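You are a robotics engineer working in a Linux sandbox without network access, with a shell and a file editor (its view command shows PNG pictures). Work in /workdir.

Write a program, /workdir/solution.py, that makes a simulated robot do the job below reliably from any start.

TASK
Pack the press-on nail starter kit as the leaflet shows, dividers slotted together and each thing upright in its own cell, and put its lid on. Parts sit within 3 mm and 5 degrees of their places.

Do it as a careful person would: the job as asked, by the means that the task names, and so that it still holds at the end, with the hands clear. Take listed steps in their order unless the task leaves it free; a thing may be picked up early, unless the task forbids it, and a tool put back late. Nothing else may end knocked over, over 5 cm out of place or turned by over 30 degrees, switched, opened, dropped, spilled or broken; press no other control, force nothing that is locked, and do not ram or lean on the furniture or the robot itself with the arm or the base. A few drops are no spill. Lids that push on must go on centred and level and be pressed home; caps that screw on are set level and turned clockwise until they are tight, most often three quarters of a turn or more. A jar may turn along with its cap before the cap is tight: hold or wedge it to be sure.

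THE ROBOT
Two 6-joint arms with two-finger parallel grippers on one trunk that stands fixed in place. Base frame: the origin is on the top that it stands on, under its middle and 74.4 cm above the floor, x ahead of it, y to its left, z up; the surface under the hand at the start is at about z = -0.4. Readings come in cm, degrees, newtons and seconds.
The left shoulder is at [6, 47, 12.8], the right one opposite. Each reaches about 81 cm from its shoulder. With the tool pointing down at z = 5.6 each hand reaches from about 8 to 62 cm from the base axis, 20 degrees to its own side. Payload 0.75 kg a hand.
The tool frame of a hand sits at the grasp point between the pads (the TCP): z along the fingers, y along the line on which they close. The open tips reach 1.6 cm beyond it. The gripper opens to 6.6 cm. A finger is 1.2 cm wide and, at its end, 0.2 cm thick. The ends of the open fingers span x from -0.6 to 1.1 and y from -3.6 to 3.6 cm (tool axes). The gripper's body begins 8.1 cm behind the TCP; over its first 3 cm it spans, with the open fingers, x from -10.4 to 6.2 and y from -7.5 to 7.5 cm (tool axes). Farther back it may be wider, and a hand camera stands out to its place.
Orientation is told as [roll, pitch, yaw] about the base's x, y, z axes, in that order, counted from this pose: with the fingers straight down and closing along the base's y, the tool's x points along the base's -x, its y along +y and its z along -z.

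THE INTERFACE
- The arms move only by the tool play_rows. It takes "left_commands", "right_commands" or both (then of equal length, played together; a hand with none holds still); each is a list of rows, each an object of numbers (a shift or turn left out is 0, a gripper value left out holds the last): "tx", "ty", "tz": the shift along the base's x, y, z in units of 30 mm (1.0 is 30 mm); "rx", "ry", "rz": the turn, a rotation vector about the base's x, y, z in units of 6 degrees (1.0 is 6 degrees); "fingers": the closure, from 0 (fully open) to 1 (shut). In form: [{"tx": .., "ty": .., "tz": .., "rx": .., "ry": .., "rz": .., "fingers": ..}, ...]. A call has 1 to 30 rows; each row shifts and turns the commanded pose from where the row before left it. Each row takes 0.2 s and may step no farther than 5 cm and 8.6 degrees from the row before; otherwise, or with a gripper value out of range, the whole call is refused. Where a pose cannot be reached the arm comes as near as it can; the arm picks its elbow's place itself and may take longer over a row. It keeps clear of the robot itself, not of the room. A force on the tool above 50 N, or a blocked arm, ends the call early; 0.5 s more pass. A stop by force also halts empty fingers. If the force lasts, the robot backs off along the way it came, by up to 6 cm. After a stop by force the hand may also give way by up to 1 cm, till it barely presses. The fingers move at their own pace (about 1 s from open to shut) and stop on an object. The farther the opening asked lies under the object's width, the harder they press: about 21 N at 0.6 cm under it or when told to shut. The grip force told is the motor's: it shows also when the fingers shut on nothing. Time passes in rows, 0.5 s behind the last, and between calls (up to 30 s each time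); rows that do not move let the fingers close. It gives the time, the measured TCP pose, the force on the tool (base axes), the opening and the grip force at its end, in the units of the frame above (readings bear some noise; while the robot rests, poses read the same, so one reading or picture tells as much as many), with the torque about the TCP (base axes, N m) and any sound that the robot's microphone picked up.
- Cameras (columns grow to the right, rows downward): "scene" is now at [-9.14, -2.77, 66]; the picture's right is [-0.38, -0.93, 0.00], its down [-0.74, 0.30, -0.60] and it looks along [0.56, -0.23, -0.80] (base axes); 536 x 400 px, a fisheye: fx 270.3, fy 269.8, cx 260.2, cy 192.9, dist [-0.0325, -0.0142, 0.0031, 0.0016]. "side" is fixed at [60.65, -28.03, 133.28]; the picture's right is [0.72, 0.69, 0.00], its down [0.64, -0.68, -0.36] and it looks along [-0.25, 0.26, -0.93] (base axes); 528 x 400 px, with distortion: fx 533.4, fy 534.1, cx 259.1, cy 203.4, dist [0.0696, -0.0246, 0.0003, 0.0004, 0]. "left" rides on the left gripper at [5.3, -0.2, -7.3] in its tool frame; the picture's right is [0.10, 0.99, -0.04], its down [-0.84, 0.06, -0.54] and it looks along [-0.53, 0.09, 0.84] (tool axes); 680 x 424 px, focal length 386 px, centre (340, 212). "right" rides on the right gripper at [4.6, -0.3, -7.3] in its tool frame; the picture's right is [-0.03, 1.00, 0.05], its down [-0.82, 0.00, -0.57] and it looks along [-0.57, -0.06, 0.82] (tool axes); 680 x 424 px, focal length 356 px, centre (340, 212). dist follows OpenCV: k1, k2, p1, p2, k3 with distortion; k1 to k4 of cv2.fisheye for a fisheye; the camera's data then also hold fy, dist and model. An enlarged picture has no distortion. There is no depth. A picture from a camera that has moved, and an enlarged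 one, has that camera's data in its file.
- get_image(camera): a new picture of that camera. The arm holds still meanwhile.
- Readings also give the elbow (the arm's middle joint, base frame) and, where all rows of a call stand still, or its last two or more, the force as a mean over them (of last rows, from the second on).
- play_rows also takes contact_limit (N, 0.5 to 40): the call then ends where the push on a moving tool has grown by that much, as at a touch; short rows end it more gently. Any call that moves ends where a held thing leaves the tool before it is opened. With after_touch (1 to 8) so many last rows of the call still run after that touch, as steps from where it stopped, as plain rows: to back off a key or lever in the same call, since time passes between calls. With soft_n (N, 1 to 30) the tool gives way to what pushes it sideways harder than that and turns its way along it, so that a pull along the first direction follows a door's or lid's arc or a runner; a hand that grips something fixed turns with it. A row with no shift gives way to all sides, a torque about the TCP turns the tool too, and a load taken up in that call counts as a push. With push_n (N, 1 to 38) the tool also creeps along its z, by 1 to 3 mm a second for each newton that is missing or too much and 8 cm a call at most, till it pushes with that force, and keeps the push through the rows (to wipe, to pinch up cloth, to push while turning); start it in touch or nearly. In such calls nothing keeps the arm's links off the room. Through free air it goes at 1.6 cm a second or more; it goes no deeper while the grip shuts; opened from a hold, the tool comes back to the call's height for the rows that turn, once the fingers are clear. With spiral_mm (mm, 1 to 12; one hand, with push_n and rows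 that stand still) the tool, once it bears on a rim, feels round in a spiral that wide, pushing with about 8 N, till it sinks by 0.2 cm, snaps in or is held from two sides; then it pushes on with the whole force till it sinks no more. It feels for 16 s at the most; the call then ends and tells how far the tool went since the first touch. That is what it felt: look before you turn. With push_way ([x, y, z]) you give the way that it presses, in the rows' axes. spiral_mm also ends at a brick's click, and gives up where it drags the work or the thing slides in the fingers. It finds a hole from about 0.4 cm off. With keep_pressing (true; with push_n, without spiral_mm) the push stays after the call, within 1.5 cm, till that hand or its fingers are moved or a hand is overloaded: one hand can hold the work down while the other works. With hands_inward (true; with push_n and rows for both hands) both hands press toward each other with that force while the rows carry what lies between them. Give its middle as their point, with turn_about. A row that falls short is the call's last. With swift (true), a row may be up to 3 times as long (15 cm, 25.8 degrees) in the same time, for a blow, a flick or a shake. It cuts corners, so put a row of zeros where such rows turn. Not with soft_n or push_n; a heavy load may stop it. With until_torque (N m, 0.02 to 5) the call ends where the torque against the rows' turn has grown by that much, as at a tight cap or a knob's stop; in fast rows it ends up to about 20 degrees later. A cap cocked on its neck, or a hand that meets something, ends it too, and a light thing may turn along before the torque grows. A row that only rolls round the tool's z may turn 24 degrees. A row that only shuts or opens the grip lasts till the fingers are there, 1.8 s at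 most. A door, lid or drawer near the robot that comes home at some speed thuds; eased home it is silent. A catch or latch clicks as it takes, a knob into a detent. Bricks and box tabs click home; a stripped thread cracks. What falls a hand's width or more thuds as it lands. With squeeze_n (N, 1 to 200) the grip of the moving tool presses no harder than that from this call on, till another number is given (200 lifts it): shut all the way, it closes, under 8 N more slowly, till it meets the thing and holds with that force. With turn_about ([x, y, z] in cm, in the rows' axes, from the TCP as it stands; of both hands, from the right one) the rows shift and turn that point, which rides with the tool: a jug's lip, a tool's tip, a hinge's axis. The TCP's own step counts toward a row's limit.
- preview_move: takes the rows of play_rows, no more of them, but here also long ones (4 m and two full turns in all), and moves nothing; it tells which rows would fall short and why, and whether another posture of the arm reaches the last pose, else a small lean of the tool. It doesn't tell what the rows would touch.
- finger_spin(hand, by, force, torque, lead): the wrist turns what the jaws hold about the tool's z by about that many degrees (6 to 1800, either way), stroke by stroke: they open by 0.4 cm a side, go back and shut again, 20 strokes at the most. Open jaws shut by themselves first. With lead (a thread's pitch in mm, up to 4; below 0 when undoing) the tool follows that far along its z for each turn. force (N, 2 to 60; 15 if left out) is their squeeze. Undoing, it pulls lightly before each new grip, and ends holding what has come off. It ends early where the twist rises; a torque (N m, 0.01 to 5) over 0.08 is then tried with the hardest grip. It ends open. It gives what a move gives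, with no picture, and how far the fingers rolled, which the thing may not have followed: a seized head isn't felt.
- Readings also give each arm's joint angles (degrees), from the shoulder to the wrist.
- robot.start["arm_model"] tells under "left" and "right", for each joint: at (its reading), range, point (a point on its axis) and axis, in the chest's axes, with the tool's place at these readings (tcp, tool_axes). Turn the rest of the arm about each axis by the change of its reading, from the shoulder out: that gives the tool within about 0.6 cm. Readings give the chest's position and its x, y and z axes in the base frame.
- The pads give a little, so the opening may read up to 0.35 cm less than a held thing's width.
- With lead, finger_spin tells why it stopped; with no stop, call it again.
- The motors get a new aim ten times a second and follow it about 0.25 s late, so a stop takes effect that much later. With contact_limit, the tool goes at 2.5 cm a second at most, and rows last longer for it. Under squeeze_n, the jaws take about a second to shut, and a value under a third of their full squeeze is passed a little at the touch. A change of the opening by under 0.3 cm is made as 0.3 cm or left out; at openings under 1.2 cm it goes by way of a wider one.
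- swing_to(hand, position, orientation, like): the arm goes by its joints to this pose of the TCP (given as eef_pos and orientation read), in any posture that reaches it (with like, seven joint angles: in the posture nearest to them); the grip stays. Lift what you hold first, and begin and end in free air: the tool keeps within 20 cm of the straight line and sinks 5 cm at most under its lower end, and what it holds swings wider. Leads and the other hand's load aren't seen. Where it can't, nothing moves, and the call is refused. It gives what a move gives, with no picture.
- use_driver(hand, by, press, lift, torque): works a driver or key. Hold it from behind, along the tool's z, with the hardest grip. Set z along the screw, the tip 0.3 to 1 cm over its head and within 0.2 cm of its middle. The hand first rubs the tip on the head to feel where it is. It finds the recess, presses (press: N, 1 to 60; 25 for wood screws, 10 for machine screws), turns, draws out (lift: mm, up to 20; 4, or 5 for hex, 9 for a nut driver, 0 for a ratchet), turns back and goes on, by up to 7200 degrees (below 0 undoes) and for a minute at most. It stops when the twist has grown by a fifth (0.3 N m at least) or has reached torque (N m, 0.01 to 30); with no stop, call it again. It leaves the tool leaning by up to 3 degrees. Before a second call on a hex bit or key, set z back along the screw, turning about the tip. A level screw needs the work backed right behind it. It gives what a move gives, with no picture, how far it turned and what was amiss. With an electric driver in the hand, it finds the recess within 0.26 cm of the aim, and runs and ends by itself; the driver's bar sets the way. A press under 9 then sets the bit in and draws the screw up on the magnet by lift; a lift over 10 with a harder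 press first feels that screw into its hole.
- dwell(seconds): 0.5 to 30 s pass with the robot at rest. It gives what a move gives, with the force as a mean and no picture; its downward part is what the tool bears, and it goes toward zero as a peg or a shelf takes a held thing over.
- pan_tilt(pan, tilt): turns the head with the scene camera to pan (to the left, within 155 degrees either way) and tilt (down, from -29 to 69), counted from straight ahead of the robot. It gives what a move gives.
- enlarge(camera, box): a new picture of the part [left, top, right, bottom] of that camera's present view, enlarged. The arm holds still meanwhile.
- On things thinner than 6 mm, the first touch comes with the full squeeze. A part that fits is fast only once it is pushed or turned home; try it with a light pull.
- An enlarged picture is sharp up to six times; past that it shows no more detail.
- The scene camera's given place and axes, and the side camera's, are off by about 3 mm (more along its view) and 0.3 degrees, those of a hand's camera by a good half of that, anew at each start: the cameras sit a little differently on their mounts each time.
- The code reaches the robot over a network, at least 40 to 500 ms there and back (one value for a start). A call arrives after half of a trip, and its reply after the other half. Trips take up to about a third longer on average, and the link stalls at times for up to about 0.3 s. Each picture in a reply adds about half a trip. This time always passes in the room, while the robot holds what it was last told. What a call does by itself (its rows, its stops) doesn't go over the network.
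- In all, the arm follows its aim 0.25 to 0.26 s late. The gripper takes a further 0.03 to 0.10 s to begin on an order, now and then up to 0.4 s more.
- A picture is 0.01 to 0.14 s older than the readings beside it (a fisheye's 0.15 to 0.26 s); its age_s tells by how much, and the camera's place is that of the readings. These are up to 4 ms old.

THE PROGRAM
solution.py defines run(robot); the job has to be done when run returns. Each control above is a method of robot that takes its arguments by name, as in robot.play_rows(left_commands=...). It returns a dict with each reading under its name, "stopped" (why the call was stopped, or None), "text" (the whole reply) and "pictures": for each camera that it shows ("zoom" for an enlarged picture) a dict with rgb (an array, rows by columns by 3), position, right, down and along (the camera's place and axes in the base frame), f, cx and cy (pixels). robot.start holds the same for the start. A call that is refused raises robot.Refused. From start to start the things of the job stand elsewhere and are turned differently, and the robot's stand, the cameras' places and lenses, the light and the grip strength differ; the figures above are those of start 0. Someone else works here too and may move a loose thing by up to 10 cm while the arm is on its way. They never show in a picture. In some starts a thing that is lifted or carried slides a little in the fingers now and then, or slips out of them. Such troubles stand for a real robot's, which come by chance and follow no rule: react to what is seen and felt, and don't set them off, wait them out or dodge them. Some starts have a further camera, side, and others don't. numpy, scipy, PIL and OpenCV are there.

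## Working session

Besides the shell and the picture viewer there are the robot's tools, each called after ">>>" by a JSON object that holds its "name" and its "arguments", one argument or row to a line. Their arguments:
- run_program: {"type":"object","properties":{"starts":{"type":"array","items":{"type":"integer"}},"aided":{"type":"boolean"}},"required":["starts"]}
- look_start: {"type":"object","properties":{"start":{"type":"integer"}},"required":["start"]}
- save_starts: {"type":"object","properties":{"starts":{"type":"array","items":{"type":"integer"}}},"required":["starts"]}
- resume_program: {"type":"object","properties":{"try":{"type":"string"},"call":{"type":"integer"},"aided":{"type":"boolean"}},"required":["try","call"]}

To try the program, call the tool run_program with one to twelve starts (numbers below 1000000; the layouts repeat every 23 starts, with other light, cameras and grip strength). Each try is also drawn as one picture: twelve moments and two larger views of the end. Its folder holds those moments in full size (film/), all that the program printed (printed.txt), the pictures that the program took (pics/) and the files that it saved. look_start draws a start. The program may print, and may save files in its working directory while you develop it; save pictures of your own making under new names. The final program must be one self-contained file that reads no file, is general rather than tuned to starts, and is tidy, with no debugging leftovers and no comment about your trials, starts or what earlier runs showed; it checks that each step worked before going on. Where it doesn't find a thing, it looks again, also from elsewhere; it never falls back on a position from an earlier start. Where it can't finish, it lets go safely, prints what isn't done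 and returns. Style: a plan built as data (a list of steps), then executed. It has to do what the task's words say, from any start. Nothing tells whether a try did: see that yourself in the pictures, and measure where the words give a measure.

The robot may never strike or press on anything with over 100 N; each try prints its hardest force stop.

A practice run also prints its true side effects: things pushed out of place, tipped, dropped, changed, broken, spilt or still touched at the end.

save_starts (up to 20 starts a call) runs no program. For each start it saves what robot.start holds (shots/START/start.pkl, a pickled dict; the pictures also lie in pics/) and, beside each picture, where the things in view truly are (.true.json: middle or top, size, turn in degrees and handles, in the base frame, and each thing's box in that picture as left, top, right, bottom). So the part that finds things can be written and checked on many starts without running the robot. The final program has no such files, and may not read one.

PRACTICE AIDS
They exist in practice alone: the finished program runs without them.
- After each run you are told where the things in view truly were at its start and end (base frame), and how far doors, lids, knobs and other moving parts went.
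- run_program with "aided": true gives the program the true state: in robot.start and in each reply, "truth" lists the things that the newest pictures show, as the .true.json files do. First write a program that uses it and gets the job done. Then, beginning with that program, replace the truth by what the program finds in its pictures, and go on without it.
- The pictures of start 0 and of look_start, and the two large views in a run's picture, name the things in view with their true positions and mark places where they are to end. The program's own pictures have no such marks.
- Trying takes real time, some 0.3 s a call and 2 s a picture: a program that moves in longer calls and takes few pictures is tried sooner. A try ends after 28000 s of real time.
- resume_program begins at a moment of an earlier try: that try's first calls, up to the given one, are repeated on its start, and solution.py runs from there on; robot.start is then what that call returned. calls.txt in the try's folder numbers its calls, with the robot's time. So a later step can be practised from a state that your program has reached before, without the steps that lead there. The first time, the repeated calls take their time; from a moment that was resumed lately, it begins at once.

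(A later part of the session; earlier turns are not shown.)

```bash
cd /workdir && ls && ls src tools runs | head -150 && wc -l src/*.py
```

```text
__pycache__
cache
final.py
par.json
pics
runs
scs.pkl
shots
solution.py
src
start0
tools
runs:
002_start1
004_start0
005_start0
006_start1
006_start5
006_start6
006_start8
007_start10
007_start11
007_start12
007_start13
007_start15
007_start16
007_start2
007_start3
007_start4
007_start7
007_start9
008_start0
009_start2
009_start3
009_start7
010_start3
011_start3
012_start2
012_start3
012_start4
012_start7
013_start2
013_start3
013_start4
013_start7
014_start2
014_start3
014_start7
015_start2
015_start3
015_start7
016_start0
016_start1
016_start10
016_start4
016_start5
016_start6
016_start8
016_start9
017_start11
017_start12
017_start13
017_start14
017_start15
017_start16
017_start17
017_start18
017_start20
017_start21

src:
10_geometry.py
20_shapes.py
30_vision.py
35_survey.py
37_hunt.py
40_arm.py
45_plan.py
50_job.py
dbg.py
drop.py
ex2.py
ex3.py
ex4.py
ex5.py
ex6.py
ex_base.py

tools:
ba.py
bias.py
brief.py
build.sh
calls.py
dev.py
dry.py
e1.py
e2.py
e3.py
e4.py
e5.py
e6.py
e7.py
e8.py
e9.py
ed.py
eng.py
ev.py
h1.py
h2.py
h3.py
held.py
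id2.py
id3.py
id4.py
id5.py
ident.py
kin.py
load.py
mont.py
mos.py
moves.py
ov.py
p1.py
pic.py
pshapes.py
reg.py
rel.py
replay.py
shade.py
slips.py
snap.py
snaph.py
t1.py
t10.py
t11.py
t12.py
t13.py
t14.py
t15.py
t16.py
t2.py
t3.py
t4.py
t5.py
t6.py
t7.py
t8.py
t9.py
truth.py
   135 src/10_geometry.py
   161 src/20_shapes.py
   281 src/30_vision.py
   274 src/35_survey.py
   107 src/37_hunt.py
   279 src/40_arm.py
   176 src/45_plan.py
   566 src/50_job.py
   128 src/dbg.py
    35 src/drop.py
    23 src/ex2.py
    23 src/ex3.py
    55 src/ex4.py
    31 src/ex5.py
    12 src/ex6.py
    28 src/ex_base.py
  2314 total
```

```bash
cd /workdir && cat src/10_geometry.py src/20_shapes.py
```

```text
"""Packs the press-on nail starter kit.

Every part has a shape model whose edges are fitted to the pictures of the head
and hand cameras. The same fits calibrate the arms, whose readings are off by
millimetres and degrees. Lengths are in cm, angles in radians, poses are 4x4.
"""
import contextlib
import copy
import itertools
from collections import namedtuple
from operator import itemgetter

import cv2
import numpy as np
from scipy import ndimage
from scipy.linalg import block_diag
from scipy.optimize import linear_sum_assignment
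from scipy.spatial import ConvexHull
from scipy.spatial.transform import Rotation

DEG = np.pi / 180
UP = np.array([0.0, 0.0, 1.0])
FIRST = itemgetter(0)


# ---------------------------------------------------------------- geometry

def twist(d):
    """The pose given by a shift d[:3] and a rotation vector d[3:]."""
    pose = np.eye(4)
    pose[:3, :3] = cv2.Rodrigues(np.array(d[3:6], float))[0]
    pose[:3, 3] = d[:3]
    return pose


def untwist(pose):
    return np.r_[pose[:3, 3], Rotation.from_matrix(pose[:3, :3]).as_rotvec()]


def at(x=0.0, y=0.0, z=0.0, yaw=0.0):
    return twist([x, y, z, 0, 0, yaw])


def inverse(pose):
    out = np.eye(4)
    out[:3, :3] = pose[:3, :3].T
    out[:3, 3] = -pose[:3, :3].T @ pose[:3, 3]
    return out


def apply(pose, points):
    return np.asarray(points, float) @ pose[:3, :3].T + pose[:3, 3]


def yaw_of(pose):
    return np.arctan2(pose[1, 0], pose[0, 0])


def wrap(angle, period=2 * np.pi):
    return (angle + period / 2) % period - period / 2


def norm(v):
    return np.sqrt(np.sum(np.square(v), axis=-1))


def unit(v):
    return v / np.maximum(norm(v), 1e-9)[..., None]


class Shape:
    """A union of convex solids, each given as (corner points, material)."""

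    def __init__(self, solids, scale=1.0):
        self.solids = [np.array(points, float) * scale for points, _ in solids]
        self.materials = [material for _, material in solids]
        self.points = np.vstack(self.solids)
        planes, edges, first = [], [], 0
        for k, points in enumerate(self.solids):
            hull = ConvexHull(points)
            faces, face = np.unique(hull.equations.round(4) + 0.0, axis=0, return_inverse=True)
            planes.append(faces)
            for i, simplex in enumerate(hull.simplices):
                for corner, j in enumerate(hull.neighbors[i]):
                    if i < j and face[i] != face[j]:
                        edges.append((first + np.delete(simplex, corner), faces[face[[i, j]], :3], k))
            first += len(points)
        most = max(map(len, planes))
        self.planes = np.array([np.vstack([p] + [p[:1]] * (most - len(p))) for p in planes])
        self.ends, self.normals, self.owner = (np.array(column) for column in zip(*edges))
        self.low, self.high = self.points.min(0), self.points.max(0)
        self.middle = (self.low + self.high) / 2
        self.radius = norm(self.points - self.middle).max()

    def cast(self, origin, rays):
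        """Distance, solid and surface normal of each ray's first hit."""
        slope = np.einsum("nk,spk->nsp", rays, self.planes[..., :3], optimize=True) + 1e-12
        reach = -(self.planes[..., :3] @ origin + self.planes[..., 3]) / slope
        entries = np.where(slope < 0, reach, -np.inf)
        enter, leave = entries.max(2), np.where(slope > 0, reach, np.inf).min(2)
        enter = np.where((enter < leave) & (enter > 0), enter, np.inf)
        rows, solid = np.arange(len(rays)), enter.argmin(1)
        return enter[rows, solid], solid, self.planes[solid, entries[rows, solid].argmax(1), :3]

    def distance(self, points):
        """How far each point lies outside the shape, at the least."""
        beyond = np.einsum("nk,spk->nsp", points, self.planes[..., :3], optimize=True)
        return (beyond + self.planes[..., 3]).max(2).min(1)


class Body:
    """A frame, with or without a shape, that may ride on a parent."""

    def __init__(self, pose, shape=None, parent=None, name=""):
        self.pose, self.shape, self.parent, self.name = pose, shape, parent, name

    def world(self):
        return self.parent.world() @ self.pose if self.parent else self.pose

    def place(self, world):
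        self.pose = inverse(self.parent.world()) @ world if self.parent else world

    def attach(self, parent):
        world, self.parent = self.world(), parent
        self.place(world)

    def rides_on(self, other):
        return self is other or (self.parent is not None and self.parent.rides_on(other))

    def middle(self):
        return apply(self.world(), self.shape.middle)

    def seen_from(self, eye):
        """The shape that shows to an eye at this point of the body's frame."""
        return self.shape


# ---------------------------------------------------------------- the kit

# The kit's sizes are nominal; all are multiplied by one scale that is measured on the box.
COLOURS = {
    "pink": (224, 163, 178), "rib": (205, 185, 177), "cream": (228, 225, 214), "plum": (130, 80, 112),
    "rose": (238, 195, 207), "ribbon": (155, 84, 122), "red": (200, 62, 66), "yellow": (222, 190, 62),
    "orange": (232, 122, 66), "green": (70, 136, 76), "black": (54, 52, 51), "blue": (66, 98, 178),
    "teal": (58, 154, 154), "purple": (122, 70, 152), "paper": (235, 235, 230), "print": (178, 135, 140),
    "card": (230, 224, 209), "wine": (125, 78, 104), "coral": (215, 72, 76), "azure": (72, 108, 196),
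    "finger": (40, 38, 38),
}
FLOOR, RIM, PITCH, TRAY = 0.4, 6.6, 4.6, 0.6
SIDES = (1, -1)


def block(x, y, z, material=None):
    return list(itertools.product(x, y, z)), material


def walls(x, y, inner_x, inner_y, z, material):
    return ([block((-x, x), (s * inner_y, s * y), z, material) for s in SIDES]
            + [block((s * inner_x, s * x), (-inner_y, inner_y), z, material) for s in SIDES])


def prism(outline, y, material):
    return [(x, side, z) for x, z in outline for side in y], material


def turned(outline, material):
    return [(r * np.cos(a), r * np.sin(a), z) for r, z in outline for a in np.arange(20) * np.pi / 10], material


def box_solids():
    solids = walls(9.5, 4.9, 9.1, 4.5, (0, 6.58), "pink") + [block((-9.1, 9.1), (-4.5, 4.5), (0, FLOOR), "pink")]
    rib = [(0.185, FLOOR), (0.585, FLOOR), (0.585, 3.58), (0.37, 3.58), (0.185, 3.0)]
    for s, t in itertools.product(SIDES, SIDES):
        solids += [prism([(k * PITCH + s * a, z) for a, z in rib], (t * 4.1, t * 4.5), "rib") for k in (-1, 0, 1)]
        solids.append(([(t * x, s * a, z) for a, z in rib for x in (8.7, 9.1)], "rib"))
    return solids


def long_divider_solids():
    def flank(slot, s):
        return [(slot + s * 0.19, 1.55), (slot + s * 0.19, 2.86), (slot + s * 0.32, 3.18)]
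    outlines = [flank(0, s) + flank(s * PITCH, -s) for s in SIDES]
    outlines += [flank(s * PITCH, s) + [(s * 9.02, 1.55), (s * 9.02, 3.18)] for s in SIDES]
    outlines.append(itertools.product((-9.02, 9.02), (0, 1.55)))
    return [prism(outline, (-0.125, 0.125), "wine") for outline in outlines]


def short_divider_solids():
    return ([block((-4.42, 4.42), (-0.125, 0.125), (1.62, 3.17), "card")]
            + [block((s * 0.19, s * 4.42), (-0.125, 0.125), (0, 1.62), "card") for s in SIDES])


def tier_solids():
    return (walls(9.5, 4.9, 9.1, 4.5, (0.45, 3.05), "cream") + walls(9.1, 4.5, 8.4, 2.76, (0.8, 1.44), "plum")
            + [block((-9.0, 9.0), (-4.4, 4.4), (0, 0.8), "cream"),
               block((-0.7, 0.7), (-4.5, 4.5), (0.8, 3.05), "plum")])


def lid_solids():
    wing = [(0.78, 0.6), (3.1, 1.41), (3.5, 1.1)]
    return (walls(9.9, 5.3, 9.56, 4.96, (0, 1.7), "rose")
            + [block((-9.9, 9.9), (-5.3, 5.3), (1.7, 2.1), "rose"),
               block((-9.9, 9.9), (-0.9, 0.9), (2.1, 2.12), "ribbon"),
               block((-0.9, 0.9), (-5.3, 5.3), (2.1, 2.12), "ribbon"),
               block((-0.78, 0.78), (-0.91, 0.91), (2.1, 3.82), "ribbon")]
            + [([(s * x, t * y, z) for x, y in wing for t in SIDES for z in (2.1, 3.2)], "ribbon") for s in SIDES])


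def on_leaflet(spots, lift=0.0):
    """Points on the leaning leaflet, from places on its sheet of 1000 by 750."""
    flat = [((u - 500) * 0.0406, -lift, (750 - v) * 0.0387) for u, v in spots]
    return apply(twist([0, 0, 0, -29.5 * DEG, 0, 0]), flat)


def leaflet_solids():
    sheet = list(itertools.product((0, 1000), (0, 750)))
    box = np.array([(68, 133), (238, 174), (234, 215), (214, 286), (44, 246), (44, 208)])
    drawings = [box + panel for panel in ((0, 0), (240, 0), (480, 0), (720, 0), (0, 219))]
    drawings += [[(177, 535), (372, 578), (368, 630), (342, 724), (152, 678), (147, 634)],
                 list(itertools.product((588, 893), (553, 725)))]
    return ([(np.vstack([on_leaflet(sheet), on_leaflet(sheet, -0.1)]), "paper")]
            + [(np.vstack([on_leaflet(d), on_leaflet(d, 0.01)]), "print") for d in drawings])


# spot: a frame between the pads, with y across them and z toward the wrist; depth: how far the tips reach past it.
Grip = namedtuple("Grip", "spot width depth", defaults=[0.6])
EDGE_GRIP = Grip(twist([2.4, 0, 1.585, 90 * DEG, 0, 0]), 3.17, 0.22)
# turns: how often the part looks the same in a full turn; 0 if it is round. Spare grips are for when it has tumbled.
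Kind = namedtuple("Kind", "solids turns grips spare_grips", defaults=[[]])


def bottle(colour, body, cap):
    solids = [turned([(body, 0), (body, 2.67), (0.75, 3.27)], colour), turned([(cap, 3.27), (cap, 5.44)], colour)]
    return Kind(solids, 0, [Grip(at(z=4.7), 2 * cap)], [Grip(at(z=z), 2 * body) for z in (0.7, 1.8)])


def case(colour):
    solids = walls(3.7, 2.6, 3.2, 2.1, (0, 1.87), colour)
    solids += [block((-3.2, 3.2), (-2.1, 2.1), *layer) for layer in (((0, 0.3), colour), ((0.3, 1.46), "cream"))]
    nail = [(0.65, 1), (1, 0.65), (0.92, -0.15), (0.52, -0.66), (0.05, -1)]
    for (x, size), y in itertools.product(zip(np.arange(-2, 3) * 1.25, (1, 0.83, 0.87, 0.83, 0.71)), (-1.04, 1.04)):
        outline = [(x + s * u * 0.62 * size, y + v * size) for u, v in nail for s in SIDES]
        solids.append(([(*spot, z) for spot in outline for z in (1.46, 1.55)], colour))
    return Kind(solids, 1, [Grip(at(z=1.6), 5.2)], [Grip(at(2.2 * side, 0, 0.6), 5.2) for side in SIDES])


SHORT_DIVIDER = Kind(short_divider_solids(), 2, [Grip(at(x, 0, 2.3), 0.24) for x in (-2.2, -1.6, 1.6, 2.2)], [EDGE_GRIP])
KINDS = {
    "leaflet": Kind(leaflet_solids(), 1, []),
    "box": Kind(box_solids(), 2, []),
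    "lid": Kind(lid_solids(), 2, [Grip(at(z=3.1), 1.82)], [Grip(at(0, 5.13, 0.6), 0.35)]),
    "upper tier": Kind(tier_solids(), 2, [Grip(at(z=2.2, yaw=90 * DEG), 1.4)]),
    "red case": case("coral"),
    "blue case": case("azure"),
    "long divider": Kind(long_divider_solids(), 2, [Grip(at(x, 0, 2), 0.24) for x in (-3, -1.6, 1.6, 3)], [EDGE_GRIP]),
    "buffer block": Kind([block((-1.38, 1.38), (-1.38, 1.38), (0, 5.43), "orange")], 4,
                         [Grip(at(z=4.5), 2.8)], [Grip(at(z=z), 2.8) for z in (1.2, 2.7)]),
    "glue": bottle("red", 1.45, 0.68),
    "oil": bottle("yellow", 1.52, 0.78),
    "lotion": bottle("green", 1.65, 0.87),
    "base coat": bottle("black", 1.54, 0.72),
    "top coat": bottle("blue", 1.54, 0.72),
    "remover": bottle("teal", 1.64, 0.77),
    "glitter": bottle("purple", 1.42, 0.88),
    "short divider 1": SHORT_DIVIDER,
    "short divider 2": SHORT_DIVIDER,
    "short divider 3": SHORT_DIVIDER,
}


class Part(Body):
    """A thing of the kit. Its origin is in the middle of its foot, x along its length."""

    def __init__(self, name, scale):
        super().__init__(np.eye(4), name=name)
        self.kind = KINDS[name]
        self.resize(scale)

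    def resize(self, scale):
        self.scale = scale
        self.shape = self.top = Shape(self.kind.solids, scale)
        if not self.kind.turns:
            self.top = Shape([(np.maximum(points, (-9, -9, 2.6)), colour) for points, colour in self.kind.solids], scale)

    def tilt(self):
        return np.arccos(np.clip(self.world()[2, 2], -1, 1))

    def tumbled(self):
        return self.tilt() > 4 * DEG

    def has_yaw(self):
        return bool(self.kind.turns) or self.tumbled()

    def seen_from(self, eye):
        """From above, a bottle shows only its shoulder and cap: its side mirrors what is around it."""
        return self.top if unit(eye)[2] > np.cos(27 * DEG) else self.shape
```

```bash
cd /workdir && cat src/30_vision.py
```

```text
# ---------------------------------------------------------------- edge fitting

# From log RGB to (brightness, red against green, yellow against blue). Differences
# of these do not depend on a camera's exposure or colour cast.
TONE = np.array([[0.3, 0.3, 0.3], [0.71, -0.71, 0.0], [0.41, 0.41, -0.82]], np.float32)
SIDE_SHADE = 0.35
# The change of tone for each cm of depth inside the box.
BOX_SHADE = (-0.1, 0.01, 0.008)
PIXEL_NOISE = 1.5
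MAP_CORNER, MAP_SIZE, MAP_CELL = np.array([0.0, -52.0]), np.array([74.0, 104.0]), 0.5


def tone(rgb):
    return np.log(np.asarray(rgb, np.float32) + 12) @ TONE.T


class View(Body):
    """A pinhole picture together with the frame of its camera."""

    def __init__(self, picture):
        pose = at(*picture["position"])
        axes = np.array([picture["right"], picture["down"], picture["along"]]).T
        pose[:3, :3] = Rotation.from_matrix(axes).as_matrix()
        super().__init__(pose)
        self.f, self.centre = picture["f"], np.array([picture["cx"], picture["cy"]]) - 0.5
        self.rgb = cv2.GaussianBlur(picture["rgb"].astype(np.float32), (0, 0), 0.7)
        self.size = np.array(self.rgb.shape[1::-1])
        self.clear = np.ones(self.rgb.shape[:2], np.float32)

    def project(self, points):
        local = apply(inverse(self.world()), points)
        return local[..., :2] / np.maximum(local[..., 2:], 0.2) * self.f + self.centre

    def rays(self, pixels):
        flat = (pixels - self.centre) / self.f
        return unit(np.concatenate([flat, np.ones_like(flat[..., :1])], -1)) @ self.world()[:3, :3].T

    def on_plane(self, pixels, z):
        eye, rays = self.world()[:3, 3], self.rays(pixels)
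        return eye + rays * (z - eye[2]) / np.minimum(rays[..., 2:], -0.05)

    def hide(self, points, margin):
        """Marks what lies behind the hull of these points as not to be used."""
        hull = cv2.convexHull(np.clip(self.project(points), -2e4, 2e4).astype(np.int32))
        cv2.fillConvexPoly(self.clear, hull, 0)
        cv2.polylines(self.clear, [hull], True, 0, 2 * int(margin) + 1)


def lookup(image, pixels):
    """Bilinear samples of an image at an array of pixels; 0 outside it."""
    flat = pixels.reshape(-1, 2).astype(np.float32)
    grid = np.resize(flat, (len(flat) // 1000 + 1, 1000, 2))
    values = cv2.remap(image, grid, None, cv2.INTER_LINEAR)
    return values.reshape(-1, *image.shape[2:])[:len(flat)].reshape(*pixels.shape[:-1], *image.shape[2:])


Edges = namedtuple("Edges", "body local along step")


def edge_points(view, body, spacing):
    """Evenly spread points on the outlines and sharp creases of a body's solids."""
    eye = apply(inverse(body.world()), view.world()[:3, 3])
    shape = body.seen_from(eye)
    a, b = shape.points[shape.ends[:, 0]], shape.points[shape.ends[:, 1]]
    facing = (np.einsum("efk,ek->ef", shape.normals, eye - a) > 0).sum(1)
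    sharp = (shape.normals[:, 0] * shape.normals[:, 1]).sum(1) < 0.45
    length = norm(b - a) * ((facing == 1) | ((facing == 2) & sharp))
    length *= norm(np.cross(unit(b - a), unit(eye - a)))
    total = np.cumsum(length)
    gap = spacing * norm(eye - shape.middle) / view.f
    marks = np.arange(gap / 2, total[-1], gap)
    edge = np.searchsorted(total, marks)
    share = ((total[edge] - marks) / length[edge])[:, None]
    return b[edge] + (a - b)[edge] * share, unit(b - a)[edge]


def across(view, points, along):
    """Pixels of points on edges, and the edges' normals in the picture."""
    pixels = view.project(points)
    tangent = unit(view.project(points + 0.01 * along) - pixels)
    return pixels, tangent[:, ::-1] * [1, -1]


def agreement(seen, step):
    """0 to 1: how well a seen step of tone matches the expected one, whose brightness is a bit uncertain."""
    light = np.clip(seen[..., 0], step[..., 0] - 0.08, step[..., 0] + 0.08)
    size, wanted = norm(seen), np.sqrt(light ** 2 + step[..., 1] ** 2 + step[..., 2] ** 2)
    along = seen[..., 0] * light + seen[..., 1] * step[..., 1] + seen[..., 2] * step[..., 2]
    return (np.maximum(along, 0) / (wanted + 1e-6)) ** 2 / (size ** 2 + (0.03 + 0.2 * wanted) ** 2)


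class Scene:
    """What stands on the table, and the tones in which each material shows on top and at the side."""

    def __init__(self):
        self.bodies = []
        self.table = -0.5
        self.tones = {material: tone(rgb) - [[0, 0, 0], [SIDE_SHADE, 0, 0]] for material, rgb in COLOURS.items()}
        self.ground = None

    def ground_tone(self, points):
        cells = np.clip((points[:, :2] - MAP_CORNER) / MAP_CELL, 0, np.array(self.ground.shape[1::-1]) - 1)
        return lookup(self.ground, cells)

    def render(self, view, pixels, bodies):
        """Distance and expected tone at these pixels."""
        eye, rays = view.world()[:3, 3], view.rays(pixels)
        depth = np.full(len(rays), np.inf)
        tones = self.ground_tone(view.on_plane(pixels, self.table))
        for body in bodies:
            near = np.flatnonzero(norm(np.cross(rays, body.middle() - eye)) < body.shape.radius)
            if len(near):
                pose = body.world()
                origin = apply(inverse(pose), eye)
                reach, solid, normal = body.seen_from(origin).cast(origin, rays[near] @ pose[:3, :3])
                hit = reach < depth[near]
                top, side = np.stack([self.tones[m] for m in body.shape.materials], 1)[:, solid[hit]]
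                level = np.maximum(normal[hit] @ pose[2, :3], 0)[:, None]
                depth[near[hit]], tones[near[hit]] = reach[hit], side + (top - side) * level
        for box in {body for body in self.bodies + bodies if body.name == "box"}:
            x, y, z = apply(inverse(box.world()), eye + rays * np.minimum(depth, 200)[:, None]).T / box.scale
            tones += np.outer((RIM - z) * (abs(x) < 9.3) * (abs(y) < 4.7) * (0 < z) * (z < RIM), BOX_SHADE)
        return depth, tones

    def edges(self, view, body, spacing=5.0):
        """The body's edge points that show in a view, with the step of tone across each."""
        local, along = edge_points(view, body, spacing)
        pose = body.world()
        points = apply(pose, local)
        pixels, normal = across(view, points, along @ pose[:3, :3].T)
        keep = np.flatnonzero(lookup(view.clear, pixels) > 0.99)
        sides = np.vstack([pixels[keep] - 1.3 * normal[keep], pixels[keep] + 1.3 * normal[keep]])
        bodies = self.bodies + [body] * (body not in self.bodies)
        depth, tones = self.render(view, sides, bodies)
        beyond = depth.reshape(2, -1) - norm(points[keep] - view.world()[:3, 3])
        step = tones[len(keep):] - tones[:len(keep)]
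        shows = (np.abs(beyond).min(0) < 0.5) & (beyond.min(0) > -0.8) & (norm(step) > 0.1)
        keep = keep[shows]
        return Edges(body, local[keep], along[keep], step[shows])

    def load(self, body):
        """The body and all that rides on it."""
        return [body] + [other for other in self.bodies if other is not body and other.rides_on(body)]

    def others(self, body):
        return [other for other in self.bodies if not other.rides_on(body)]

    def bulk(self, body):
        """The body and those of its load that are about as large."""
        return [other for other in self.load(body) if other.shape.radius > 0.9 * body.shape.radius]

    def all_edges(self, view, body, spacing):
        """The edges of a body's bulk, in the body's frame."""
        columns = []
        for other in self.bulk(body):
            edges, pose = self.edges(view, other, spacing), inverse(body.world()) @ other.world()
            columns.append((apply(pose, edges.local), edges.along @ pose[:3, :3].T, edges.step))
        return Edges(body, *map(np.vstack, zip(*columns)))


def placed(view, edges):
    pose = edges.body.world()
    points = apply(pose, edges.local)
    return (points, *across(view, points, edges.along @ pose[:3, :3].T))


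def match(view, edges, reach):
    """For each edge point: the best pixel within reach along its normal, the normal, a score."""
    _, pixels, normal = placed(view, edges)
    offsets = np.arange(-int(reach) - 3, int(reach) + 4)
    line = pixels[:, None] + normal[:, None] * offsets[:, None]
    aside = (normal[:, ::-1] * [1.5, -1.5])[:, None]
    rgb = (lookup(view.rgb, line - aside) + lookup(view.rgb, line) + lookup(view.rgb, line + aside)) / 3
    clear = np.minimum(lookup(view.clear, line - aside), lookup(view.clear, line + aside)) > 0.99
    tones = tone(rgb)
    change = rgb[:, 2:] - rgb[:, :-2]
    slope = norm(change - 0.5 * change.mean(2, keepdims=True))
    left, mid, right = slope[:, :-2], slope[:, 1:-1], slope[:, 2:]
    score = agreement(tones[:, 4:] - tones[:, :-4], edges.step[:, None])
    score *= (mid >= left) & (mid > right) & clear[:, 4:] & clear[:, :-4]
    place = offsets[2:-2] + np.clip(0.5 * (right - left) / np.maximum(2 * mid - left - right, 1e-6), -1, 1)
    best = np.arange(len(pixels)), (score * np.exp(-(place / (reach + 0.5)) ** 2)).argmax(1)
    return pixels + normal * place[best][:, None], normal, score[best]


def support(view, edges, within=1.5):
    """0 to 1 for each edge point: how clearly the picture shows it where it is expected."""
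    if not len(edges.local):
        return np.zeros(0)
    found, _, score = match(view, edges, within)
    return score * (norm(found - placed(view, edges)[1]) < within)


def clarity(scene, views, bodies):
    """The mean support of these bodies' edges in these views; middling if none is in sight."""
    return np.mean(np.hstack([0.4] * 5 + [support(view, scene.edges(view, body), 2) for view in views for body in bodies]))


def spread(body, shift, height, tilt, yaw):
    """A covariance in the body's own axes, from spreads that are told in the room's."""
    axes = block_diag(*[body.world()[:3, :3]] * 2)
    return axes.T @ np.diag(np.maximum([shift, shift, height, tilt, tilt, yaw], 1e-4) ** 2) @ axes


def fit(scene, sights, free, reaches=(8, 5, 3, 2), priors=None):
    """Moves the free bodies until the models' edges lie on those in the pictures.

    sights lists (view, body) pairs; free gives for each body the covariance of its pose about
    its prior, along and about its own axes. Returns the covariances after the fit.
    """
    priors = {body: body.pose for body in free} | (priors or {})
    normal_matrix = stiffness = np.linalg.inv(block_diag(*free.values()))
    for turn, reach in enumerate(reaches):
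        if turn % 2 == 0:
            seen = [(view, scene.edges(view, body)) for view, body in sights]
        matches = [(view, edges, *match(view, edges, reach)) for view, edges in seen if len(edges.local)]
        for width in (0.7 * reach, 0.5 * reach, 0.35 * reach):
            normal_matrix = stiffness.copy()
            pull = stiffness @ np.concatenate([untwist(inverse(body.pose) @ priors[body]) for body in free])
            for view, edges, found, normal, score in matches:
                points, pixels, _ = placed(view, edges)
                camera = view.world()
                inward = -((pixels - view.centre) * normal).sum(1, keepdims=True)
                gradient = np.hstack([view.f * normal, inward]) @ camera[:3, :3].T
                gradient /= ((points - camera[:3, 3]) @ camera[:3, 2])[:, None]
                columns = []
                for body in free:
                    sign, pose = edges.body.rides_on(body) - view.rides_on(body), body.world()
                    columns += [sign * gradient @ pose[:3, :3],
                                sign * np.cross(points - pose[:3, 3], gradient) @ pose[:3, :3]]
                jacobian = np.hstack(columns)
                miss = ((found - pixels) * normal).sum(1)
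                weight = score / (1 + (miss / width) ** 2) ** 2 / PIXEL_NOISE ** 2
                normal_matrix += jacobian.T @ (jacobian * weight[:, None])
                pull += jacobian.T @ (weight * miss)
            for body, step in zip(free, np.linalg.solve(normal_matrix, pull).reshape(-1, 6)):
                body.pose = body.pose @ twist(step)
    covariance = np.linalg.inv(normal_matrix)
    return {body: covariance[6 * k:6 * k + 6, 6 * k:6 * k + 6] for k, body in enumerate(free)}


def slopes(view, blur):
    """The change of tone to the right and downward at each pixel, scaled to a step's height."""
    tones = cv2.GaussianBlur(tone(view.rgb), (0, 0), blur)
    clear = cv2.erode(view.clear, np.ones((2 * int(blur) + 3,) * 2, np.uint8), borderValue=0)
    down, right = np.gradient(tones, axis=(0, 1))
    return np.stack([right, down], 2) * (2.8 * blur * clear)[..., None, None]


def edge_scores(slope_map, pixels, normal, step):
    """Mean agreement of edge points with a picture, for each of several sets of pixels."""
    spots = np.rint(pixels).astype(int)
    height, width = slope_map.shape[:2]
    there = slope_map[np.clip(spots[..., 1], 0, height - 1), np.clip(spots[..., 0], 0, width - 1)]
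    normal = normal.astype(np.float32)
    return agreement(there[:, :, 0] * normal[:, :1] + there[:, :, 1] * normal[:, 1:], step).mean(1)


def square_grid(reach, pitch):
    line = pitch * np.arange(-int(reach / pitch), int(reach / pitch) + 1)
    return np.stack(np.meshgrid(line, line), -1).reshape(-1, 2)


def swivel(scene, view, bodies, angle):
    """Turns a hand camera's tool, by up to an angle, to where the bodies' edges agree best."""
    slope_map = slopes(view, 2.5)
    seen = [scene.edges(view, body, 12) for body in bodies]
    _, pixels, normal = (np.vstack(column) for column in zip(*[placed(view, edges) for edges in seen]))
    step = np.vstack([edges.step for edges in seen])
    shifts = square_grid(angle * view.f, 4)
    best = (0, np.zeros(3))
    for roll in np.unique(square_grid(angle, 1.5 * DEG)) if len(step) else []:
        spin = at(yaw=roll)[:2, :2]
        rolled = (pixels - view.centre) @ spin.T + view.centre
        scores = edge_scores(slope_map, rolled + shifts[:, None], normal @ spin.T, step)
        if scores.max() > best[0]:
            right, down = shifts[scores.argmax()] / view.f
            best = (scores.max(), [0.9 * down, -0.9 * right, -roll])
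    view.parent.pose = view.world() @ twist([0, 0, 0, *best[1]]) @ inverse(view.pose)
```

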